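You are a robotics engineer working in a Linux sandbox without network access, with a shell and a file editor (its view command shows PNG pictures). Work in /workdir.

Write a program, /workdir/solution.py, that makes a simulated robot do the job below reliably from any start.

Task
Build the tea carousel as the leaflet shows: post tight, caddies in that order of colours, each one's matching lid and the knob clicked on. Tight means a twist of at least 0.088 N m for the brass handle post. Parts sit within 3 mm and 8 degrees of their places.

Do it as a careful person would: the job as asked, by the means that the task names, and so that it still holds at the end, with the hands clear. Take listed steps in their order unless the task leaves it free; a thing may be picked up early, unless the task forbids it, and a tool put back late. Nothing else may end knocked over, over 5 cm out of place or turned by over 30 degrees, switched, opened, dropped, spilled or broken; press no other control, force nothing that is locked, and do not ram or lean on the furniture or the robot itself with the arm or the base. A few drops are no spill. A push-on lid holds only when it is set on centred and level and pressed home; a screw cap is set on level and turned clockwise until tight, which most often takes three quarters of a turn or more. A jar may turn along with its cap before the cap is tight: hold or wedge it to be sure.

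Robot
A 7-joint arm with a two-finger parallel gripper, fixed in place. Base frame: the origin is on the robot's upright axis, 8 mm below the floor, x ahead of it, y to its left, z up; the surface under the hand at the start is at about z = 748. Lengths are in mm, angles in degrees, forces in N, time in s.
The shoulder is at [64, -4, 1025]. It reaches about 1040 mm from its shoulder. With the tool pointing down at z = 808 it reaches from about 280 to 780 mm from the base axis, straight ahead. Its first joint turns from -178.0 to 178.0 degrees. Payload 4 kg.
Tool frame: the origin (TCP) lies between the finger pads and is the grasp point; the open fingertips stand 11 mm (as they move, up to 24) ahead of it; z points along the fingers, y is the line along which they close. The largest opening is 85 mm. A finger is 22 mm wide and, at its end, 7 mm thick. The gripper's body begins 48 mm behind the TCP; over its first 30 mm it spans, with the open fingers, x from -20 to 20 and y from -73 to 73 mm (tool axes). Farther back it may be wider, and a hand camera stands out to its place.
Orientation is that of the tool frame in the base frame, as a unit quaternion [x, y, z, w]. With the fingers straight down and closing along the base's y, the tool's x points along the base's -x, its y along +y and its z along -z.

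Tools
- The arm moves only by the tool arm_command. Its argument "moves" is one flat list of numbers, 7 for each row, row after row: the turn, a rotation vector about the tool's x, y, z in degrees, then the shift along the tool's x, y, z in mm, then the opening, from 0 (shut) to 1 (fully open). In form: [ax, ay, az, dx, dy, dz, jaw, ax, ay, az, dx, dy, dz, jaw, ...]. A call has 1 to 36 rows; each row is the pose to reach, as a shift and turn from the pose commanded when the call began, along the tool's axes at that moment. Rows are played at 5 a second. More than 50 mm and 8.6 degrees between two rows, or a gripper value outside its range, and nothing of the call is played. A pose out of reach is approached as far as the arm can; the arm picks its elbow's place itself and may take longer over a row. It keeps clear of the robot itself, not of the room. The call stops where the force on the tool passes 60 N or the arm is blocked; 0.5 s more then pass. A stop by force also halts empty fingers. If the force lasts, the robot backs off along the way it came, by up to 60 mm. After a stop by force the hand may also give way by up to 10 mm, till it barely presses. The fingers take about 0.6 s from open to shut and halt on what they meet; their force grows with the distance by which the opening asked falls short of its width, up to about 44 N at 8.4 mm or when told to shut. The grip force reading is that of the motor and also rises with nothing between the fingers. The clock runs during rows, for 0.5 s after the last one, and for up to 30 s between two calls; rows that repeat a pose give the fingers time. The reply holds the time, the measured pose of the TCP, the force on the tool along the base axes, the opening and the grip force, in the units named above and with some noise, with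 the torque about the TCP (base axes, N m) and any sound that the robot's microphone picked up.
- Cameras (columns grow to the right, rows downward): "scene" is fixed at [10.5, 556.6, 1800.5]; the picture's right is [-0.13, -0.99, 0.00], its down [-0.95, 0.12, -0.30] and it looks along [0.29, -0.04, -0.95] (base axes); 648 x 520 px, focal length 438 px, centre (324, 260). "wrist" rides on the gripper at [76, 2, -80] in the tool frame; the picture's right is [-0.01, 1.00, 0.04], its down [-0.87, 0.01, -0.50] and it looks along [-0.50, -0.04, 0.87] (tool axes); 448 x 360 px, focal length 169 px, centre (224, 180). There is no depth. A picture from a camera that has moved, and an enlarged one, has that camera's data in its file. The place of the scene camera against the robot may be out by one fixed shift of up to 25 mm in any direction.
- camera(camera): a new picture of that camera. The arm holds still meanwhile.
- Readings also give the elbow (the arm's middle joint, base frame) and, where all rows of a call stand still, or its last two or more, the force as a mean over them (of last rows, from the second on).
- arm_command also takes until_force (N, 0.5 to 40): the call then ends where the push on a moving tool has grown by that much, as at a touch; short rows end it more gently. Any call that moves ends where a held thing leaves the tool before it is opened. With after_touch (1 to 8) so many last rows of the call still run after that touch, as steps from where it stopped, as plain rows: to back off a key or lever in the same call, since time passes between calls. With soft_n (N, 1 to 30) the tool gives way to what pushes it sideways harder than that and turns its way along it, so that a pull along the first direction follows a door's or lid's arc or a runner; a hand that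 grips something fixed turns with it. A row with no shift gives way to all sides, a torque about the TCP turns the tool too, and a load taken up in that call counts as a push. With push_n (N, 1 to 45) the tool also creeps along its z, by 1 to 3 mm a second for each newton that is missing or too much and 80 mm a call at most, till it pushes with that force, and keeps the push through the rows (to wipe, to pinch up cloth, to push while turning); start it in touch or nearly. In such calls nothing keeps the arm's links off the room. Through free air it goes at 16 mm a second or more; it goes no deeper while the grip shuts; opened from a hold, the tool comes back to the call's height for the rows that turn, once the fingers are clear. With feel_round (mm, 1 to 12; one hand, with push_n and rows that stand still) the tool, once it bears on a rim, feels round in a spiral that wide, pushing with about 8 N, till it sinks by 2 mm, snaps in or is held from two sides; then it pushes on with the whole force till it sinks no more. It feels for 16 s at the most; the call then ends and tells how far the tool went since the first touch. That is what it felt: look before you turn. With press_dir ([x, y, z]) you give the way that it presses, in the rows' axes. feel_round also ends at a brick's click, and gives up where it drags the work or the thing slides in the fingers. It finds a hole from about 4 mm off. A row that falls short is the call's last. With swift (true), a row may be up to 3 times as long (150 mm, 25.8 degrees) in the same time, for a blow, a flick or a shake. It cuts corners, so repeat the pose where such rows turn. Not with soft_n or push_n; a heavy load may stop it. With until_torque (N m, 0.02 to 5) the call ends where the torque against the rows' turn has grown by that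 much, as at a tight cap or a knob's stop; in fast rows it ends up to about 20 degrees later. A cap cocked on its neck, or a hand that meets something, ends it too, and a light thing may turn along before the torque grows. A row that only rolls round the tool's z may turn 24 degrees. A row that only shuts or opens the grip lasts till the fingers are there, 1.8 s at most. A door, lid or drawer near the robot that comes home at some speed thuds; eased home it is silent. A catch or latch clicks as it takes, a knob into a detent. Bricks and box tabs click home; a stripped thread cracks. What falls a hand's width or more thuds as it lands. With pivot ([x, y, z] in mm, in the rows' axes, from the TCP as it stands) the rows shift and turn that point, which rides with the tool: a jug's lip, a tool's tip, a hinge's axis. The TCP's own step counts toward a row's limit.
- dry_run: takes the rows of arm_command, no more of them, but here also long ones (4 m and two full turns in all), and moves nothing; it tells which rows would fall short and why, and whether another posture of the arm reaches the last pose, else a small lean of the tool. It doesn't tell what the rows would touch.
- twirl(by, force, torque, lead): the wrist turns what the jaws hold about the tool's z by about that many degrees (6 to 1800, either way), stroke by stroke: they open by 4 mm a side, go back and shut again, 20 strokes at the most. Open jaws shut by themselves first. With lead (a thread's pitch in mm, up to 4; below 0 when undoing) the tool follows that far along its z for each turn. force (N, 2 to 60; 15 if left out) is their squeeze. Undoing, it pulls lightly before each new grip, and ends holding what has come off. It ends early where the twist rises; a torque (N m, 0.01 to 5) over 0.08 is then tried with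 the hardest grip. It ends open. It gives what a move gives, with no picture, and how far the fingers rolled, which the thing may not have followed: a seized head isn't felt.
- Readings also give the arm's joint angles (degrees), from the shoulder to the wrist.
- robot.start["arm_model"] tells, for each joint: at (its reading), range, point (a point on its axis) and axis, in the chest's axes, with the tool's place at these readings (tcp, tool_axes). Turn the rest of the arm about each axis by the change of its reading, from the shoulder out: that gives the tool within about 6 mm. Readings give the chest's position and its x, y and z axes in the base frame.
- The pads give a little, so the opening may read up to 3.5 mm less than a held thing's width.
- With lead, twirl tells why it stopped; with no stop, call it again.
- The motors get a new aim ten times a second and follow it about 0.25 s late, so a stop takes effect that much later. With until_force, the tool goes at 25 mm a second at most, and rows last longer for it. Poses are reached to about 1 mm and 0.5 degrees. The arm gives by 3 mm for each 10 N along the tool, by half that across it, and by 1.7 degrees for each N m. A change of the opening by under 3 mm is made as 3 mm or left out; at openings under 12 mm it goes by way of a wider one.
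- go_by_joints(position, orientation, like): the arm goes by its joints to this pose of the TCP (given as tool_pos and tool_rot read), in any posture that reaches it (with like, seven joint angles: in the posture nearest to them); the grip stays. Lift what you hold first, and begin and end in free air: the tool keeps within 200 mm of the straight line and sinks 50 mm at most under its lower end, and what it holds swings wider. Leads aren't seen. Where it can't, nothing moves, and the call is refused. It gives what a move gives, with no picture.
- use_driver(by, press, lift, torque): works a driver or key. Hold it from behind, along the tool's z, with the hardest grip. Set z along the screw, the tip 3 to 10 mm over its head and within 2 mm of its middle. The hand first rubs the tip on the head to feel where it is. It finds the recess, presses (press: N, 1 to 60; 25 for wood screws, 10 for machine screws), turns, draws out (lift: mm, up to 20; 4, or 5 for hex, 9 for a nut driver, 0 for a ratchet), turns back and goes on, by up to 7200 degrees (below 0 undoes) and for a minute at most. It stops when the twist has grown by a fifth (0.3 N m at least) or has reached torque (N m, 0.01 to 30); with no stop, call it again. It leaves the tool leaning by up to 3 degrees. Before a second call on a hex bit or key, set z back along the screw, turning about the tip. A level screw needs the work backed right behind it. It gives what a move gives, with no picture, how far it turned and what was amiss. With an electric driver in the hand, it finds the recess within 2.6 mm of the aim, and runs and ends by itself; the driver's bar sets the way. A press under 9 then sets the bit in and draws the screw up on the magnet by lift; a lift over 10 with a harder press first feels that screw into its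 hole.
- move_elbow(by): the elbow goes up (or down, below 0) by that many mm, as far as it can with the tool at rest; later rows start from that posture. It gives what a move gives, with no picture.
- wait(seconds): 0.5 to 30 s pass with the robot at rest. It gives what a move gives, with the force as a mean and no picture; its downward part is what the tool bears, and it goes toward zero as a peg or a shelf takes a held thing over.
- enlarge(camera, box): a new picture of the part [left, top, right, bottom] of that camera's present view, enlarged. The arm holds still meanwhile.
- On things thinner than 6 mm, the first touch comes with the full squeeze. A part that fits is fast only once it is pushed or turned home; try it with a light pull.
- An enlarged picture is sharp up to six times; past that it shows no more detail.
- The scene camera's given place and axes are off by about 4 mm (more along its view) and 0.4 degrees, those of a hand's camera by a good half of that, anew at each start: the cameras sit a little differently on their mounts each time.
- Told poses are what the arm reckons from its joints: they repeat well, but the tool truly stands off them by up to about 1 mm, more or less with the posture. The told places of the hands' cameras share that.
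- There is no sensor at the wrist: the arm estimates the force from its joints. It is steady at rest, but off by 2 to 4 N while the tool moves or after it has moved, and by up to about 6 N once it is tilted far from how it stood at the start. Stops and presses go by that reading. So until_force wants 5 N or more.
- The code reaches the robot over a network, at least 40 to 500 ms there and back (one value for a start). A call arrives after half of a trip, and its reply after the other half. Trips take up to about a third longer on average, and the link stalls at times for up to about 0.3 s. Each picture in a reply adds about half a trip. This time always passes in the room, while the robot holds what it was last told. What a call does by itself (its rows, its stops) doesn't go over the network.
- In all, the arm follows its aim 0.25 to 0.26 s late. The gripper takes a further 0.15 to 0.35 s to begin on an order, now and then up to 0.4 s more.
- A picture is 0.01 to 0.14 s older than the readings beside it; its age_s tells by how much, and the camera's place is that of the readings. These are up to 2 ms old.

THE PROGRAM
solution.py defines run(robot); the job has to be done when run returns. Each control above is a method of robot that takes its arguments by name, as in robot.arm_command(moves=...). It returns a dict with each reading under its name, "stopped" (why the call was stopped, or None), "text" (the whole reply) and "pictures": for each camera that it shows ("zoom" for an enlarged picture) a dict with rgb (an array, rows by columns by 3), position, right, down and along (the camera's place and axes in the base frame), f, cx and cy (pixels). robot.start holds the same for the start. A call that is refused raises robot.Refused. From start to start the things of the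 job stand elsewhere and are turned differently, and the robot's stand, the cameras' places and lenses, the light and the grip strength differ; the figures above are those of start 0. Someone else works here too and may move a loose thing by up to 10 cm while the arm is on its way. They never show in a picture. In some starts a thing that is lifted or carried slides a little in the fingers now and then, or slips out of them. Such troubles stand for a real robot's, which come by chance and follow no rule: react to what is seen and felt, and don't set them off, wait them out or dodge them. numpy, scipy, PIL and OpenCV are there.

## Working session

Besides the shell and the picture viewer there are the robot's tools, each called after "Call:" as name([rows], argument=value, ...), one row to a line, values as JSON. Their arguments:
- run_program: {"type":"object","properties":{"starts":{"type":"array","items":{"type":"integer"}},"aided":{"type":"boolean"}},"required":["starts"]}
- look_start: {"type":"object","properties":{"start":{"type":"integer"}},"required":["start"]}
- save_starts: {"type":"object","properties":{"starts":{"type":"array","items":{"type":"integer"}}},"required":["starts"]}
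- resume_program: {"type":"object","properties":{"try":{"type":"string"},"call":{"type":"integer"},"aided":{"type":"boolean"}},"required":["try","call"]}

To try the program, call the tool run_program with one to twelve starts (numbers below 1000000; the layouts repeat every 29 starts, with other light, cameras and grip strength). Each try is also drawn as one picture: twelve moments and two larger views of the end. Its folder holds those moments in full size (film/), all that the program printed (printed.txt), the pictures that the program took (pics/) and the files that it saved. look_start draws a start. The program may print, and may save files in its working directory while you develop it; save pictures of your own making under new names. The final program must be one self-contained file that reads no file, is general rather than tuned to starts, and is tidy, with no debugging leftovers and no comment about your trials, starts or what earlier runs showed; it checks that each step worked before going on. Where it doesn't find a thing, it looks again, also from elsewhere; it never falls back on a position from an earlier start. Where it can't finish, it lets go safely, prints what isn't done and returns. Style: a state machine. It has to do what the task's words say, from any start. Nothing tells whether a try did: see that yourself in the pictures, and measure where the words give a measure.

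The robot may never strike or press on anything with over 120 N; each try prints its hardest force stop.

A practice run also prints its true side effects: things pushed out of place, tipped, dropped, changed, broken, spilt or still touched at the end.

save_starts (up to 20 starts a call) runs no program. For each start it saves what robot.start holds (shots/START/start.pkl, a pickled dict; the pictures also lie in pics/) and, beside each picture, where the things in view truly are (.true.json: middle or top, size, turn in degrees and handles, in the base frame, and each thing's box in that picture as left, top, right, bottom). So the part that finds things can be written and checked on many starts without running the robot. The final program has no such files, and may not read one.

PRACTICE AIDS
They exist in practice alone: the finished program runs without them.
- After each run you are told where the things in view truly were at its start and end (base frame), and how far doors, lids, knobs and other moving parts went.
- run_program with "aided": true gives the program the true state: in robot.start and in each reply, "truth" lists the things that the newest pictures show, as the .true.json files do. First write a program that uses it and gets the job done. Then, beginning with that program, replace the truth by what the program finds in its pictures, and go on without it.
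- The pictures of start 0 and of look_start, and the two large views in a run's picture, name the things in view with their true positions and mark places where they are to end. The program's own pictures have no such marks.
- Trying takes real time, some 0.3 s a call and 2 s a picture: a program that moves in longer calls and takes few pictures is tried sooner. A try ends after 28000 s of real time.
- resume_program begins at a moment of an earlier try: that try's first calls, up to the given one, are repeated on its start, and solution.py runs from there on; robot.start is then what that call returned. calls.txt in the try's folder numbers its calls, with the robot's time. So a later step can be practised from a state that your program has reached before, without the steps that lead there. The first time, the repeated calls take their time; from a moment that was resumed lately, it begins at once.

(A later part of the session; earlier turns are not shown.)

```bash
cd /workdir && ls . src exp tmp runs && wc -l src/*
```

```text
.:
build.py
exp
pics
runs
shots
solution.py
src
start0
tmp

exp:
dev.py
e1.py
e2.py
e3.py
e4.py
e5.py
e6.py
e7.py
h.py
s1.py

runs:
002_start0
003_start0
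004_start0
005_start0
006_start0
007_start0
008_start0
009_start0
010_start0
011_start1
011_start7
012_start1
012_start15
012_start7
013_start0
013_start10
013_start11
013_start12
013_start2
013_start3
013_start4
013_start5
013_start6
013_start7
013_start8
013_start9

src:
a_base.py
b_arm.py
c_shapes.py
d_view.py
d_zfind.py
e_eye.py
f_leaflet.py

tmp:
a.png
b.png
cal0.pkl
cal1.pkl
cal10.pkl
cal11.pkl
cal12.pkl
cal15.pkl
cal2.pkl
cal3.pkl
cal4.pkl
cal5.pkl
cal6.pkl
cal7.pkl
cal8.pkl
cal9.pkl
col.pkl
d0.pkl
d1.pkl
d10.pkl
d11.pkl
d12.pkl
d15.pkl
d2.pkl
d3.pkl
d4.pkl
d5.pkl
d6.pkl
d7.pkl
d8.pkl
d9.pkl
data.py
fits.pkl
k0.pkl
k1.pkl
k10.pkl
k11.pkl
k12.pkl
k15.pkl
k2.pkl
k3.pkl
k4.pkl
k5.pkl
k6.pkl
k7.pkl
k8.pkl
k9.pkl
lg
lib.py
m0.png
m12.png
m6.png
mont.py
o1
o2
par
pv.py
t1.py
t10.py
t11.py
t12.py
t13.py
t14.py
t15.py
t2.py
t3.py
t4.py
t5.py
t6.py
t7.py
t8.py
t9.py
  116 src/a_base.py
  116 src/b_arm.py
  237 src/c_shapes.py
  171 src/d_view.py
  138 src/d_zfind.py
   62 src/e_eye.py
  117 src/f_leaflet.py
  957 total
```

```bash
cd /workdir && cat src/a_base.py src/b_arm.py src/c_shapes.py
```

```text
"""Builds the tea carousel: a state machine that looks, grips, sets and checks part by part.

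Lengths are in mm, angles in degrees, forces in N; places are in the robot's base frame.
"""
from copy import copy
from dataclasses import dataclass, field, replace
from functools import reduce
from itertools import combinations, product

import cv2
import numpy as np
from scipy import ndimage
from scipy.optimize import least_squares, linear_sum_assignment
from scipy.spatial.transform import Rotation

UP = np.array([0.0, 0.0, 1.0])


class Setback(Exception):
    """A step did not work out; the state machine may look again and repeat it."""


# ---------------------------------------------------------------- geometry

def unit(v):
    v = np.asarray(v, float)
    return v / np.maximum(np.linalg.norm(v, axis=-1, keepdims=True), 1e-12)


def length(v):
    return float(np.linalg.norm(v))


def flat(v):
    return np.array([v[0], v[1], 0.0])


def wrap(angle):
    return (angle + 180.0) % 360.0 - 180.0


def compass(angle):
    """The level unit vector(s) at this azimuth."""
    a = np.radians(angle)
    return np.stack([np.cos(a), np.sin(a), np.zeros_like(a)], -1)


def azimuth(v):
    return float(np.degrees(np.arctan2(v[1], v[0])))


def angle_between(a, b):
    return float(np.degrees(np.arccos(np.clip(unit(a) @ unit(b), -1, 1))))


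def turn(vector):
    """The rotation matrix of a rotation vector in degrees."""
    return cv2.Rodrigues(np.radians(np.asarray(vector, float)))[0]


def turn_vector(matrix):
    return Rotation.from_matrix(matrix).as_rotvec(degrees=True)


def swing(a, b):
    """The shortest rotation vector that takes direction a to direction b."""
    axis = np.cross(a, b)
    if length(axis) < 1e-9:
        axis = across(a)[0]
    return unit(axis) * angle_between(a, b)


def across(axis):
    """Two unit vectors that make a right-handed frame with this axis."""
    seed = np.array([1.0, 0, 0]) if abs(axis[2]) > 0.7 else UP
    first = unit(seed - axis * (seed @ axis))
    return first, np.cross(axis, first)


@dataclass
class Pose:
    """A frame: its origin and the matrix whose columns are its axes."""
    p: np.ndarray
    R: np.ndarray

    def outward(self, points):
        return np.asarray(points, float) @ self.R.T + self.p

    def inward(self, points):
        return (np.asarray(points, float) - self.p) @ self.R

    def shifted(self, by):
        return Pose(self.p + by, self.R)

    def raised(self, by):
        return self.shifted(UP * by)

    def at_height(self, z):
        return self.raised(z - self.p[2])

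    def turned(self, vector, about):
        R = turn(vector)
        return Pose(about + R @ (self.p - about), R @ self.R)


def attitude(heading, lean=(0.0, 0.0, 0.0)):
    """Tool axes: fingers down, the camera's side toward heading, then leant by a rotation vector."""
    x = compass(heading)
    return turn(lean) @ np.column_stack([x, np.cross(-UP, x), -UP])


def heading_and_lean(R):
    lean = swing(-UP, R[:, 2])
    return azimuth(turn(-lean) @ R[:, 0]), lean


# ---------------------------------------------------------------- the arm

FULL_OPENING = 85.0
ROW_SHIFT, ROW_TURN, MOST_ROWS = 45.0, 8.0, 36


class Arm:
    """Moves of the tool in the base frame, and a reckoning of what the arm can reach."""

    def __init__(self, robot):
        self.robot = robot
        self.note(robot.start)
        self.jaw = min(self.width, FULL_OPENING)
        model = robot.start["arm_model"]
        points = np.array(model["point"]) + robot.start["chest position"]
        tcp = np.array(model["tcp"]) + robot.start["chest position"]
        self.shoulder = np.array([points[0][0], points[0][1], points[1][2]])
        self.upper = length(points[3] - points[1])
        self.fore = length(points[5] - points[3])
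        self.hand = length(tcp - points[5])

    def note(self, reading):
        self.reading = reading
        self.pose = Pose(np.array(reading["tool_pos"], float), Rotation.from_quat(reading["tool_rot"]).as_matrix())
        self.width = float(reading["gripper_width"])
        self.force = np.array(reading.get("mean force", reading["force"]), float)

    def call(self, control, **arguments):
        self.note(getattr(self.robot, control)(**arguments))
        return self.reading["stopped"]

    def bearing(self, point):
        return azimuth(point - self.shoulder)

    def wrist(self, pose):
        return pose.p - pose.R[:, 2] * self.hand

    def within_reach(self, pose):
        """The pose, drawn in toward the shoulder as far as the arm's length demands."""
        to_wrist = self.wrist(pose) - self.shoulder
        most = np.sqrt(max((self.upper + self.fore - 3.0) ** 2 - to_wrist[2] ** 2, 1.0))
        return pose.shifted(-unit(flat(to_wrist)) * max(0.0, length(flat(to_wrist)) - most))

    def joints(self, pose):
        """Rough joint angles for this pose with the elbow up, or None where it is too far."""
        to_wrist = self.wrist(pose) - self.shoulder
        span = length(to_wrist)
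        if not abs(self.upper - self.fore) < span < self.upper + self.fore:
            return None
        out = unit(flat(to_wrist))
        side = np.array([-out[1], out[0], 0.0])
        at_shoulder = np.arccos((self.upper ** 2 + span ** 2 - self.fore ** 2) / (2 * self.upper * span))
        at_elbow = np.arccos((span ** 2 - self.upper ** 2 - self.fore ** 2) / (2 * self.upper * self.fore))
        pitch = np.arccos(to_wrist[2] / span) - at_shoulder
        forearm = out * np.sin(pitch + at_elbow) + UP * np.cos(pitch + at_elbow)
        under = out * np.cos(pitch + at_elbow) - UP * np.sin(pitch + at_elbow)
        x, y, z = pose.R.T
        twist = np.arctan2(z @ side, z @ under)
        hinge = side * np.cos(twist) - under * np.sin(twist)
        bend = np.arccos(np.clip(z @ forearm, -1, 1))
        roll = np.arctan2(x @ hinge, -y @ hinge)
        return np.degrees([np.arctan2(out[1], out[0]), pitch, 0.0, at_elbow, -twist, bend, roll])

    def strain(self, pose):
        """0 for an easy pose, more near the arm's limits, infinite beyond them."""
        q = self.joints(pose)
        if q is None or not (13 < q[3] < 138 and 12 < q[5] < 112 and abs(q[4]) < 140 and abs(q[6]) < 165):
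            return np.inf
        return (max(0, 35 - q[3]) / 15 + max(0, 30 - q[5]) / 15 + max(0, q[5] - 100) / 15
                + max(0, abs(q[4]) - 90) / 40 + max(0, abs(q[6]) - 140) / 25)

    def between(self, a, b, shift=ROW_SHIFT, spin=ROW_TURN):
        """Poses from a (left out) to b on a straight line, never rolling through the wrist's stop."""
        (head_a, lean_a), (head_b, lean_b) = heading_and_lean(a.R), heading_and_lean(b.R)
        roll = wrap(head_b - head_a)

        def path(shares):
            return [self.within_reach(Pose(a.p + (b.p - a.p) * t,
                                           attitude(head_a + roll * t, lean_a + (lean_b - lean_a) * t)))
                    for t in shares]

        wrist = np.unwrap([q[6] for q in map(self.joints, path(np.linspace(0, 1, 13))) if q is not None], period=360)
        if len(wrist) and abs(wrist[-1]) > 180:
            roll -= 360 * np.sign(wrist[-1])
        tipped = length(lean_b - lean_a)
        rows = max(length(b.p - a.p) / shift, (np.hypot(roll, tipped) + 0.4 * min(abs(roll), tipped)) / spin)
        steps = [0.3] if rows <= 0.3 else [0.3, 0.3] if rows <= 0.6 else [0.4, *[1.0] * int(np.ceil(rows - 0.8)), 0.4]
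        return path(np.cumsum(steps) / np.sum(steps))

    def rows(self, poses, jaws=None):
        start = self.pose
        jaws = [self.jaw] * len(poses) if jaws is None else jaws
        return [float(v) for pose, jaw in zip(poses, jaws)
                for v in (*turn_vector(start.R.T @ pose.R), *start.inward(pose.p), jaw / FULL_OPENING)]

    def move(self, *goals, shift=ROW_SHIFT, spin=ROW_TURN, **options):
        """Goes through these poses; gives the reason of a stop, or None."""
        poses, last = [], self.pose
        for goal in goals:
            poses += self.between(last, goal, shift, spin)
            last = goal
        poses += [last] * 2
        for first in range(0, len(poses), MOST_ROWS):
            stopped = self.call("arm_command", moves=self.rows(poses[first:first + MOST_ROWS]), **options)
            if stopped:
                return stopped
        return None

    def stay(self, count=2, **options):
        return self.call("arm_command", moves=[0, 0, 0, 0, 0, 0, self.jaw / FULL_OPENING] * count, **options)

    def set_jaw(self, opening):
        self.jaw = float(np.clip(opening, 0, FULL_OPENING))
        return self.stay(3)


# ---------------------------------------------------------------- shapes of the parts and of the hand

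class Lathe:
    """A turned shape, given by its section: corners (radius, height), anticlockwise."""

    CELL, RIM = 0.25, 12.0

    def __init__(self, *section, skin=(), faint=()):
        self.section = np.array(section, float)
        self.skin = skin    # the sides of the section that show the part's own colour
        self.faint = faint  # the corners that make no clear edge in a picture
        self.radius, self.height = self.section.max(0)
        size = (np.array([self.height + 2 * self.RIM, self.radius + self.RIM]) / self.CELL).astype(int)
        solid = np.zeros(size, np.uint8)
        cv2.fillPoly(solid, [np.round((self.section + [0, self.RIM]) / self.CELL).astype(np.int32)], 1)
        depth = np.maximum(ndimage.distance_transform_edt(solid) - 1, 0)
        self.field = (ndimage.distance_transform_edt(1 - solid) - depth) * self.CELL

    def distance(self, points):
        """The distance of points from the surface, below 0 inside."""
        r, h = np.hypot(points[..., 0], points[..., 1]), points[..., 2]
        near_r = np.minimum(r, self.radius + self.RIM - 1)
        near_h = np.clip(h, 1 - self.RIM, self.height + self.RIM - 1)
        cell = ((near_h + self.RIM) / self.CELL + 0.5).astype(int), (near_r / self.CELL + 0.5).astype(int)
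        return self.field[cell] + np.hypot(r - near_r, h - near_h)

    def sides(self):
        return zip(self.section, np.roll(self.section, -1, 0))

    def outline(self, eye, spacing):
        """Points and tangents of the creases and of the silhouette as seen from eye."""
        points, tangents = [], []
        for index, ((r, h), (r2, h2)) in enumerate(self.sides()):
            if r > 0 and index not in self.faint:
                angles = np.linspace(0, 360, int(max(12, 2 * np.pi * r / spacing)), endpoint=False)
                points.append(compass(angles) * r + UP * h)
                tangents.append(compass(angles + 90))
            if h2 - h > 2 and r > 0:
                cosine = (r + (r - r2) / (h2 - h) * (h - eye[2])) / max(np.hypot(*eye[:2]), 1e-6)
                if abs(cosine) < 1:
                    steps = np.linspace(0.12, 0.88, int(max(2, (h2 - h) / spacing)))[:, None]
                    for out in compass(azimuth(eye) + np.degrees(np.arccos(cosine)) * np.array([1, -1])):
                        run = out * (r2 - r) + UP * (h2 - h)
                        points.append(out * r + UP * h + steps * run)
                        tangents.append(np.tile(unit(run), (len(steps), 1)))
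        return np.vstack(points), np.vstack(tangents)

    def surface(self, sides):
        """Points spread over these sides of the section, and the normals there."""
        points, normals = [], []
        out = compass(np.arange(0.0, 360.0, 12.0))
        for index, (a, b) in enumerate(self.sides()):
            if index in sides:
                along = unit(b - a)
                for t in np.linspace(0.2, 0.8, int(np.clip(length(b - a) / 4, 2, 6))):
                    r, h = a + (b - a) * t
                    points.append(out * r + UP * h)
                    normals.append(out * along[1] - UP * along[0])
        return np.vstack(points), np.vstack(normals)


# The kit's proportions. Its size is measured at each start.
SHAPES = {
    "foot": Lathe((0, 0), (70, 0), (70, 15.2), (67, 18), (5.4, 18), (5.15, 73), (3.7, 73.5), (4, 84.5), (3, 86),
                  (0, 86), skin=(3,), faint=(6, 7)),
    "bearing": Lathe((5.7, 0), (26, 0), (26, 8), (6.95, 8), (5.7, 6.8), skin=(0, 2)),
    "turntable": Lathe((5.4, 0), (92, 0), (92, 8), (15, 8), (15, 44), (5.7, 44), skin=(2,)),
    "ring": Lathe((22.6, 8), (25.7, 8), (25.7, 22), (23.8, 22), (22.6, 20.6), faint=(0, 1)),
    "post": Lathe((5.3, 0), (14, 0), (14, 15), (12, 15), (10, 20), (9.8, 70), (4.2, 70), (4.1, 79), (3.1, 80), (0, 80),
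                  (0, 14.5), (4.3, 14.5), (4.3, 1.1), skin=(1, 4), faint=(4,)),
    "knob": Lathe((5, 0), (13, 0), (13, 10.5), (17, 16), (17, 25), (11, 31), (0, 31), (0, 11), (5, 11),
                  skin=(1, 3, 4, 5)),
    "caddy": Lathe((0, 0), (22, 0), (22.2, 23.7), (22.2, 40), (22, 50), (20.5, 50), (20.5, 60), (19.5, 60),
                   (19.5, 54), (0, 54), skin=(0, 1, 3), faint=(8,)),
    "lid": Lathe((21, 0), (23, 0), (23, 13.5), (21, 15.5), (0, 15.5), (0, 11), (21, 11), skin=(1, 3, 5)),
}
SHAPES["plate"] = SHAPES["turntable"]  # the turntable without its rings
RING_CIRCLE = 62.0

# Colours of faces turned up, as shares of the marble's white; LIGHTS is what other faces keep of them.
PAINTS = {"red": (0.85, 0.29, 0.29), "yellow": (1.10, 0.94, 0.30), "green": (0.29, 0.69, 0.44),
          "blue": (0.28, 0.48, 0.87), "white": (1.10, 1.12, 1.14), "black": (0.30, 0.31, 0.33)}
MATERIALS = {"foot": (1.0, 1.0, 1.0), "bearing": (0.60, 0.73, 0.84), "turntable": (0.39, 0.30, 0.25),
             "post": (0.62, 0.53, 0.16), "knob": (0.39, 0.30, 0.25)}
LIGHTS = np.array([(1.15, 1.15, 1.15), (0.95, 0.95, 0.95), (0.75, 0.75, 0.75), (0.82, 0.77, 0.72), (0.65, 0.57, 0.50),
                   (0.55, 0.53, 0.50)])


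@dataclass(eq=False)
class Part:
    """One part of the kit. Its frame has its origin in the middle of its underside and z along its axis."""
    kind: str
    pose: Pose
    size: float
    colour: str = ""
    quality: float = 0.0

    @property
    def name(self):
        return f"{self.colour} {self.kind}".strip()

    @property
    def shape(self):
        return SHAPES[self.kind]

    @property
    def axis(self):
        return self.pose.R[:, 2]

    @property
    def tilt(self):
        return angle_between(self.axis, UP)

    @property
    def radius(self):
        return self.shape.radius * self.size

    @property
    def height(self):
        return self.shape.height * self.size

    @property
    def extent(self):
        return float(np.hypot(self.radius, self.height / 2))

    @property
    def middle(self):
        return self.on_axis(self.shape.height / 2)

    @property
    def lowest(self):
        r, h = self.shape.section.T * self.size
        return float(self.pose.p[2] + np.min(h * self.axis[2] - r * np.hypot(*self.axis[:2])))

    def on_axis(self, height):
        return self.pose.p + self.axis * height * self.size

    def hull(self):
        """Points spread over the part's outside."""
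        out = compass(np.arange(0.0, 360.0, 20.0))
        return self.pose.outward(np.vstack([origin + out * r + UP * h for shape, origin in self.pieces()
                                            for r, h in shape.section if r > 0]) * self.size)

    def at(self, pose):
        return replace(self, pose=pose)

    def resting(self, axis, place):
        """The part with this axis, its middle over place and its lowest point at place's height."""
        part = self.at(Pose(np.zeros(3), turn(swing(self.axis, axis)) @ self.pose.R))
        return part.at(part.pose.shifted(place - flat(part.middle) - UP * part.lowest))

    def pieces(self):
        """The turned shapes that make up the part, each with its origin in the part's unscaled frame."""
        yield self.shape, np.zeros(3)
        if self.kind == "turntable":
            for out in compass(np.arange(6) * 60.0):
                yield SHAPES["ring"], out * RING_CIRCLE

    def distance(self, points):
        own = self.pose.inward(points) / self.size
        return np.min([shape.distance(own - origin) for shape, origin in self.pieces()], 0) * self.size

    def hides(self, points, eye):
        """Which points lie behind this part as seen from eye."""
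        ways = unit(eye - points)
        nearest = np.sum((self.middle - points) * ways, 1)
        miss = np.linalg.norm(points + ways * np.maximum(nearest, 0)[:, None] - self.middle, axis=1)
        hidden = np.zeros(len(points), bool)
        live = np.flatnonzero(miss < self.extent + 1)
        gone = np.maximum(nearest - self.extent, 0.8)
        for step in range(40):
            if not len(live):
                break
            gap = self.distance(points[live] + ways[live] * gone[live, None])
            hidden[live[gap < -0.3]] = True
            gone[live] += np.maximum(gap + 0.6, 0.6 + 0.15 * step)
            live = live[(gap >= -0.3) & (gone[live] < nearest[live] + self.extent)]
        return hidden

    def outline(self, view, others=(), spacing=2.0):
        """Points and tangents of the edges that this view shows."""
        eye = self.pose.inward(view.pose.p) / self.size
        found = [(origin, *shape.outline(eye - origin, spacing)) for shape, origin in self.pieces()]
        points = self.pose.outward(np.vstack([origin + p for origin, p, _ in found]) * self.size)
        tangents = np.vstack([t for _, _, t in found]) @ self.pose.R.T
        seen = np.abs(np.sum(unit(points - view.pose.p) * tangents, 1)) < 0.97
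        seen[seen] = view.shows(points[seen], (self, *others))
        return points[seen], tangents[seen]

    def skin(self, view, others=(), sides=None):
        """Points of the coloured surface that this view shows."""
        points, normals = self.shape.surface(sides or self.shape.skin)
        points, normals = self.pose.outward(points * self.size), normals @ self.pose.R.T
        points = points[np.sum(unit(view.pose.p - points) * normals, 1) > 0.12]
        return points[view.shows(points, (self, *others))]


def fingertip(opening):
    """How far the fingertips stand ahead of the TCP; they swing on 57 mm links."""
    return float(np.sqrt(57.15 ** 2 - (opening / 2 - 5.8) ** 2) - 32.8)


def hand_boxes(opening):
    """The hand as boxes (low corner, high corner) in the tool frame; the first two are the pads."""
    y, tip = opening / 2, fingertip(opening)
    finger = [((-11, y, tip - 38), (11, y + 7, tip)),
              ((-8, y + 7, tip - 42), (8, y + 13, tip - 7)),
              ((-15, y + 1, tip - 55), (15, y + 15, tip - 38)),
              ((-18, y + 1, -70), (18, y + 32, tip - 46)),
              ((-18, 0, -97), (18, min(74, y + 58), -58))]
    boxes = []
    for low, high in finger:
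        boxes += [(low, high), ((low[0], -high[1], low[2]), (high[0], -low[1], high[2]))]
    boxes += [((-20, -y - 10, -100), (20, y + 10, -49)),
              ((-38, -38, -310), (38, 38, -100)),
              ((-62, -20, -122), (-30, 20, -85)),
              ((64, -15, -120), (102, 15, -82)),
              ((35, -52, -172), (82, 52, -140))]
    return np.array(boxes, float)


@dataclass
class HandShadow:
    """The fingers as something that hides points from the wrist camera."""
    pose: Pose
    opening: float
    margin: float

    def hides(self, points, eye):
        boxes = hand_boxes(self.opening)[:11]
        start = self.pose.inward(eye)
        ways = (self.pose.inward(points) - start)[:, None] + 1e-9
        a, b = (boxes[:, 0] - self.margin - start) / ways, (boxes[:, 1] + self.margin - start) / ways
        enter, leave = np.minimum(a, b).max(2), np.maximum(a, b).min(2)
        return np.any((enter < leave) & (enter < 1) & (leave > 0), 1)
```

```bash
cd /workdir && cat src/d_view.py src/d_zfind.py src/e_eye.py
```

```text
# ---------------------------------------------------------------- pictures

def sample(image, pixels):
    """The image's values at these (column, row) places."""
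    grid = np.asarray(pixels, np.float32).reshape(-1, 2)
    count = len(grid)
    padded = np.zeros((-(-max(count, 1) // 1024) * 1024, 2), np.float32)
    padded[:count] = grid
    values = cv2.remap(image, padded.reshape(-1, 1024, 2), None, cv2.INTER_LINEAR, borderMode=cv2.BORDER_REPLICATE)
    return values.reshape(-1, *image.shape[2:])[:count].reshape(*np.shape(pixels)[:-1], *image.shape[2:])


class View:
    """A picture with its pinhole camera, whose axes are right, down and along."""

    def __init__(self, rgb, pose, focal, centre):
        self.rgb, self.pose, self.focal, self.centre = np.asarray(rgb, np.float32), pose, focal, np.array(centre)
        self.blinds = ()
        self.white = np.full(3, 180.0)
        self.span = np.array(self.rgb.shape[1::-1])
        log = np.log(cv2.GaussianBlur(self.rgb, (0, 0), 0.7) + 25.0)
        self.tones = cv2.transform(log, np.array([[0.35, 0.45, 0.2], [1.0, -1.0, 0.0], [0.35, 0.35, -0.7]]))
        smooth = cv2.blur(self.tones, (1, 5))[::4]
        rise = np.linalg.norm(smooth[:, 2:] - smooth[:, :-2], axis=2) / 2
        self.grain = max(0.003, 2.8 * float(np.percentile(rise[rise > 0] if rise.any() else rise, 25)))

    @classmethod
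    def of(cls, picture):
        axes = np.column_stack([picture["right"], picture["down"], picture["along"]])
        pose = Pose(np.array(picture["position"], float), Rotation.from_matrix(axes).as_matrix())
        return cls(picture["rgb"], pose, picture["f"], (picture["cx"] - 0.5, picture["cy"] - 0.5))

    def project(self, points):
        own = self.pose.inward(points)
        return own[..., :2] / np.maximum(own[..., 2:], 1e-3) * self.focal + self.centre

    def covers(self, points, border=3):
        pixels = self.project(points)
        return np.all((pixels > border) & (pixels < self.span - 1 - border), -1)

    def shows(self, points, things):
        """Which points are in the picture and not behind these things."""
        seen = self.covers(points)
        for thing in (*things, *self.blinds):
            seen[seen] = ~thing.hides(points[seen], self.pose.p)
        return seen

    def rays(self, pixels):
        level = (np.asarray(pixels, float) - self.centre) / self.focal
        return np.concatenate([level, np.ones_like(level[..., :1])], -1) @ self.pose.R.T

    def ground(self, pixels, z):
        rays = self.rays(pixels)
        return self.pose.p + rays * (z - self.pose.p[2]) / np.minimum(rays[..., 2:], -1e-3)

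    def box_round(self, points):
        """The box to enlarge so that it shows these points, six times at the most."""
        pixels = np.clip(self.project(points), 0, self.span)
        low, high = pixels.min(0), pixels.max(0)
        half = self.span / 2 * np.clip(np.max((high - low) / self.span), 1 / 6, 1)
        middle = np.clip((low + high) / 2, half, self.span - half)
        return [float(v) for v in (*(middle - half), *(middle + half))]

    def pixel_size(self, point):
        return float(self.pose.inward(point)[2] / self.focal)

    def colours(self, points):
        return sample(self.rgb, self.project(points)) / self.white

    def normals(self, points, tangents):
        along = unit(self.project(points + 0.1 * tangents) - self.project(points))
        return np.column_stack([-along[:, 1], along[:, 0]])

    def edges_near(self, pixels, normals, reach, most=8):
        """For each pixel, the offsets along its normal of the clearest edges that run its way, and their weights."""
        offsets = np.arange(-reach - 2, reach + 3.0)
        along = np.column_stack([normals[:, 1], -normals[:, 0]])
        lines = pixels[:, None] + offsets[:, None] * normals[:, None]
        strips = np.array([sample(self.tones, lines + along[:, None] * t) for t in (-2.4, -1.2, 0, 1.2, 2.4)])
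        mean = strips.mean(0)
        rise = np.linalg.norm(mean[:, 2:] - mean[:, :-2], axis=2) / 2
        askew = np.linalg.norm(strips[4] - strips[0], axis=2)[:, 2:-2] / 4.8
        left, mid, right = rise[:, :-2], rise[:, 1:-1], rise[:, 2:]
        weight = np.clip((mid - self.grain) / (mid + self.grain), 0, 1) * (mid > left) * (mid >= right)
        weight *= np.clip(1.6 - 2.0 * askew / (mid + 1e-6), 0, 1)
        place = offsets[2:-2] + 0.5 * (left - right) / np.minimum(left - 2 * mid + right, -1e-9) * (weight > 0)
        best = np.argsort(-weight, 1)[:, :most]
        return np.take_along_axis(place, best, 1), np.take_along_axis(weight, best, 1)


class Trace:
    """A part's expected edges in a view, with the picture's edges near them."""

    def __init__(self, part, view, others, reach, pivot):
        self.view = view
        self.pixel = view.pixel_size(part.middle)
        self.points, tangents = part.outline(view, others, max(part.extent / 22, 3 * self.pixel))
        if len(self.points) < 12:
            raise Setback(f"the {part.name} is out of sight")
        self.pixels, self.normals = view.project(self.points), view.normals(self.points, tangents)
        self.offsets, self.weights = view.edges_near(self.pixels, self.normals, int(reach / self.pixel) + 3)
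        by_shift = np.column_stack([np.sum((view.project(self.points + 0.01 * e) - self.pixels) * self.normals, 1)
                                    for e in np.eye(3)]) / 0.01
        self.slopes = np.hstack([by_shift, np.radians(np.cross(self.points - pivot, by_shift))])

    def agreement(self, changes, blur):
        """For changes of pose (shift, turn), how well each picture edge lies on its expected edge."""
        misses = self.offsets - (changes @ self.slopes.T)[..., None]
        return self.weights * np.maximum(0, 1 - (misses / (2.2 * max(0.7, blur / self.pixel))) ** 2) ** 2

    def pairs(self, change, blur):
        """The offset and weight of the best picture edge for each expected edge."""
        agreement = self.agreement(change, blur)
        best = np.arange(len(agreement)), agreement.argmax(1)
        return self.offsets[best], agreement[best]


def fit(part, views, shift, lean, spin=0.0, others=()):
    """The part moved so that its edges lie on those of the views.

    shift (one value or three), lean and spin tell how unsure its pose is beforehand.
    """
    spread = np.maximum([*np.broadcast_to(shift, 3), lean, lean, spin if part.tilt < 40 else lean], 1e-4)
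    chance = np.random.default_rng(0)
    moved = np.zeros(6)
    doubt = float(spread[:3].max() + np.radians(spread[3:].max()) * part.extent * 0.7)
    for share in (1.0, 0.4, 0.12, 0.0):
        traces = [Trace(part, view, others, 2.2 * share * doubt + 0.5, part.middle) for view in views]
        change, blur = np.zeros(6), 0.25 * share * doubt
        if share * doubt > 0.3:
            cloud = chance.normal(size=(300, 6)) * spread * max(share, 0.3)
            cloud[0] = 0
            for _ in range(5):
                merit = np.mean([t.agreement(cloud, blur).max(2).mean(1) for t in traces], 0)
                merit -= 0.002 * np.sum(((cloud + moved) / spread) ** 2, 1)
                elite = cloud[np.argsort(-merit)[:24]]
                mixes = chance.normal(size=(200, len(elite))) / np.sqrt(len(elite))
                cloud = np.vstack([elite, elite[chance.integers(8, size=200)] + 0.7 * mixes @ (elite - elite.mean(0))])
                blur *= 0.75
            change = cloud[0]
        for _ in range(6):
            matrix, pull = np.diag(4 / spread ** 2), -4 * moved / spread ** 2
            for trace in traces:
                offsets, weights = trace.pairs(change, blur)
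                matrix = matrix + trace.slopes.T @ (trace.slopes * weights[:, None])
                pull = pull + trace.slopes.T @ (offsets * weights)
            change, blur = np.linalg.solve(matrix, pull), blur * 0.8
        moved += change
        part = part.at(part.pose.turned(change[3:], part.middle).shifted(change[:3]))
        part.quality = float(np.mean([t.pairs(change, 0.15)[1].mean() for t in traces]))
    return part



def stitch(whole, tiles, times):
    """One large picture from enlarged tiles, each brought to the exposure of the whole picture."""
    rough = cv2.resize(np.asarray(whole["rgb"], np.float32), None, fx=times, fy=times)
    large = dict(whole, rgb=rough.copy(), f=whole["f"] * times, cx=whole["cx"] * times, cy=whole["cy"] * times)
    for tile in tiles:
        k = large["f"] / tile["f"]
        onto = np.array([[k, 0, large["cx"] - 0.5 - k * (tile["cx"] - 0.5)],
                         [0, k, large["cy"] - 0.5 - k * (tile["cy"] - 0.5)]])
        rgb, span = np.asarray(tile["rgb"], np.float32), rough.shape[1::-1]
        inside = cv2.warpAffine(np.ones(rgb.shape[:2], np.uint8), onto, span, flags=cv2.INTER_NEAREST) > 0
        fine = cv2.warpAffine(rgb, onto, span, borderMode=cv2.BORDER_REPLICATE)[inside]
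        for channel in range(3):
            ranked = [np.sort(values[::7, channel]) + 1 for values in (fine, rough[inside])]
            fine[:, channel] *= np.average(ranked[1] / ranked[0], weights=ranked[0] ** 2 * (ranked[0] < 240) + 1e-6)
        large["rgb"][inside] = fine
    return large


# ---------------------------------------------------------------- finding parts in a picture

def tint(colours):
    """Lightness and two hues, scaled so that 1 is a usual difference between pictures of one paint."""
    return np.log(np.asarray(colours) + 0.06) @ np.array([[1.1, 6.0, 3.0], [1.4, -6.0, 3.0], [0.6, 0.0, -6.0]])


def likeness(colours, paints):
    """How well (0 to 1) colours pass for one of these paints, be it lit or shaded."""
    tints, miss = tint(colours), np.inf
    for paint, light in product(paints, LIGHTS):
        model = tint(paint * light)
        richer = unit(model * [0, 1, 1]) * (length(model[1:]) > 3)
        miss = np.minimum(miss, np.sum((tints - model) ** 2, -1) - 0.85 * np.maximum((tints - model) @ richer, 0) ** 2)
    return np.exp(-miss / 4.0)


def grid(middle, reach, step):
    """Level places round middle, as rows (y) by columns (x)."""
    x, y = np.meshgrid(*[np.arange(-reach, reach + step / 2, step)] * 2)
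    return middle + np.dstack([x, y, np.zeros_like(x)])


def silhouettes(view, things, places):
    """Which places of a grid lie within the outlines of these things, as the view shows them."""
    mask = np.zeros(places.shape[:2], np.uint8)
    corner, step = places[0, 0], places[0, 1, 0] - places[0, 0, 0]
    for thing in things:
        cells = (view.ground(view.project(thing.hull()), corner[2]) - corner)[:, :2] / step
        if np.abs(cells).max() < 5000:
            cv2.fillConvexPoly(mask, cv2.convexHull(np.round(cells).astype(np.int32)), 1)
    return mask > 0


def postures(part, tilts):
    """The part at the origin in each way that it may rest at these tilts."""
    if part.kind == "turntable":
        return [part.at(Pose(np.zeros(3), turn(UP * yaw))) for yaw in np.arange(0.0, 60.0, 5.0)]
    counts = [max(1, round((60 if part.kind == "post" else 30) * np.sin(np.radians(tilt)))) for tilt in tilts]
    return [part.resting(turn(hinge * tilt) @ UP, np.zeros(3))
            for tilt, count in zip(tilts, counts) for hinge in compass(np.arange(count) * 360.0 / count)]


def overlap(a, b):
    """Whether two loose parts could not both be where they are said to be."""
    for one, other in ((a, b), (b, a)):
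        x, y, z = one.pose.inward(other.middle + 0.6 * (other.hull() - other.middle)).T
        if np.any((np.hypot(x, y) < one.radius) & (z > -4) & (z < one.height + 4)):
            return True
    return False


def paint_match(part, view, others=()):
    """The colour that the part shows best, and how well (0 to 1); no colour where too little of it shows."""
    points = part.skin(view, others)
    if len(points) < 14:
        return "", 0.5 if part.kind == "caddy" else 0.0
    colours = view.colours(points)
    matches = {name: float(likeness(colours, [paint]).mean()) for name, paint in paints_of(part.kind).items()}
    return max(matches.items(), key=lambda pair: pair[1])


def paints_of(kind):
    return {"": MATERIALS[kind]} if kind in MATERIALS else PAINTS


class Search:
    """Tries a part at many places of the bench and tells where the picture's edges and colours agree with it."""

    STEP = 2.0

    def __init__(self, view, middle, reach, screens=()):
        self.view, self.range = view, length(view.pose.p - middle)
        dx, dy = (cv2.Sobel(view.tones, cv2.CV_32F, *order) / 8 for order in ((1, 0), (0, 1)))
        strokes = np.dstack([np.sum(dx * dx - dy * dy, 2), np.sum(2 * dx * dy, 2)])
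        rise = np.sqrt(np.linalg.norm(strokes, axis=2)) + 1e-6
        sharp = np.maximum(rise - cv2.GaussianBlur(rise, (0, 0), 2.0) - 0.3 * view.grain, 0)
        strokes *= (sharp / (sharp + view.grain) / rise ** 2)[..., None]
        blur = max(1.0, 1.2 / view.pixel_size(middle))
        self.strokes = cv2.GaussianBlur(strokes, (0, 0), blur) * (blur + 0.3)
        self.places = grid(middle, reach, self.STEP)
        self.open = view.covers(self.places) & (np.linalg.norm(self.places - middle, axis=2) < reach)
        self.open &= ~silhouettes(view, screens, self.places + UP * 15)
        self.busy = np.linalg.norm(sample(self.strokes, view.project(self.places + UP * 20)), axis=2)

    def merit(self, model, wanted):
        """How well the picture's edges follow the model's at each wanted place."""
        merit = np.zeros(wanted.shape)
        side = int(np.clip(3 * self.range / min(model.height, 60), 25, 150) / self.STEP)
        for row, column in product(range(0, len(wanted), side), repeat=2):
            patch = np.s_[row:row + side, column:column + side]
            places = self.places[patch][wanted[patch]]
            if len(places):
                there = model.at(model.pose.shifted(places.mean(0)))
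                points, tangents = there.outline(self.view, spacing=max(4.0, model.extent / 6))
                nx, ny = self.view.normals(points, tangents).T
                found = sample(self.strokes, self.view.project(points + (places - places.mean(0))[:, None]))
                along = found[..., 0] @ (nx * nx - ny * ny) + found[..., 1] @ (2 * nx * ny)
                merit[patch][wanted[patch]] = along / (len(points) + 15)
        return merit

    def coloured(self, model, like):
        """For each place, the share of the model's footprint that has the wanted colour."""
        half = int(model.extent / self.STEP) + 1
        footprint = np.zeros((2 * half + 1, 2 * half + 1), np.float32)
        cv2.fillConvexPoly(footprint, cv2.convexHull((0.85 * model.hull()[:, :2] / self.STEP + half + 0.5).astype(np.int32)), 1)
        return cv2.filter2D(like, -1, footprint / footprint.sum())

    def guesses(self, models, paints, known=()):
        """Rough poses in which these models (one part at one tilt) may be seen."""
        first = models[0]
        tops = self.places + UP * 1.5 * first.middle[2]
        wanted = self.open & ~silhouettes(self.view, known, tops)
        if first.kind == "caddy" and first.tilt < 30:
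            shares = [np.full(wanted.shape, 0.6)] * len(models)
        else:
            like = likeness(self.view.colours(tops), paints) * wanted
            shares = [self.coloured(model, like) for model in models]
        wanted &= cv2.blur(self.busy, (int(2.4 * first.extent / self.STEP),) * 2) > 0.07
        if first.kind == "turntable":
            rim = self.merit(replace(first, kind="plate"), wanted & (shares[0] > 0.3))
            wanted = rim > 0.7 * rim.max()
        merits = np.array([self.merit(model, wanted & (share > 0.22)) * np.minimum(share + 0.4, 1.0)
                           for model, share in zip(models, shares)], np.float32)
        best = merits.max(0)
        peaks = np.argwhere((best > 0.08) & (best == ndimage.maximum_filter(best, int(first.extent / self.STEP))))
        found = []
        for row, column in sorted(peaks, key=lambda peak: -best[tuple(peak)])[:60]:
            model = models[merits[:, row, column].argmax()]
            part = model.at(model.pose.shifted(self.places[row, column]))
            if not any(overlap(part, other) for other in known):
                part.colour, match = paint_match(part, self.view, known)
                shown = self.view.shows(part.hull()[::5], known).mean()
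                part.quality = float(best[row, column] * (match + 0.3) * (shown + 0.2))
                found.append(part)
        return sorted(found, key=lambda part: -part.quality)

class HandCamera:
    """Close pictures from the wrist camera, with its measured mounting error taken out."""

    def __init__(self, arm):
        self.arm = arm
        self.plain = View.of(arm.robot.camera(camera="wrist")["pictures"]["wrist"])
        self.told = Pose(arm.pose.inward(self.plain.pose.p), arm.pose.R.T @ self.plain.pose.R)
        self.error = np.zeros(6)

    def place(self, tool, error=None):
        error = self.error if error is None else error
        return Pose(tool.outward(self.told.p + error[:3]), tool.R @ turn(error[3:]) @ self.told.R)

    def foresee(self, tool, opening):
        """What the camera would cover from this pose of the tool (a view with no new picture)."""
        view = copy(self.plain)
        view.pose, view.blinds = self.place(tool), (HandShadow(tool, opening, 1.5),)
        return view

    def picture(self, points=None, margin=0.0):
        """A picture enlarged round these points, or the whole picture."""
        whole = self.foresee(self.arm.pose, self.arm.width)
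        if points is None:
            picture = self.arm.robot.camera(camera="wrist")["pictures"]["wrist"]
        else:
            around = np.reshape(points, (-1, 1, 3)) + margin * np.vstack([np.eye(3), -np.eye(3)]) @ whole.pose.R.T
            box = whole.box_round(around.reshape(-1, 3))
            picture = self.arm.robot.enlarge(camera="wrist", box=box)["pictures"]["zoom"]
        view = View.of(picture)
        view.pose, view.blinds = whole.pose, whole.blinds
        return view

    def calibrate(self, shots):
        """Finds the mounting error and the kit's size from (tool pose, view, fitted part) of one level part at rest.

        Gives the part, and how far the views still disagree.
        """
        matches = []
        for tool, view, part in shots:
            trace = Trace(part, view, (), 1.0, part.middle)
            offsets, weights = trace.pairs(np.zeros(6), 0.2)
            level = (trace.points - part.pose.p) @ turn(swing(part.axis, UP)).T / part.size
            matches.append((tool, copy(view), level, trace.pixels + trace.normals * offsets[:, None], trace.normals,
                            np.sqrt(weights / max(weights.sum(), 1.0)) * trace.pixel))

        def misses(x):
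            found = []
            for tool, view, level, pixels, normals, weights in matches:
                view.pose = self.place(tool, x[:6])
                points = x[6:9] + level @ turn([*x[10:], 0]).T * x[9]
                found.append(np.sum((view.project(points) - pixels) * normals, 1) * weights)
            return np.concatenate(found)

        def with_prior(x):
            return np.concatenate([misses(x) / 0.06, x[:3] / 3.0, x[3:6] / 0.6, [(x[9] - 1) / 0.1], x[10:] / 0.1])

        part = shots[-1][2]
        x = least_squares(with_prior, [*self.error, *part.pose.p, part.size, 0, 0], x_scale="jac").x
        self.error = x[:6]
        return replace(part, pose=Pose(x[6:9], np.eye(3)), size=float(x[9])), length(misses(x)) / np.sqrt(len(shots))
```

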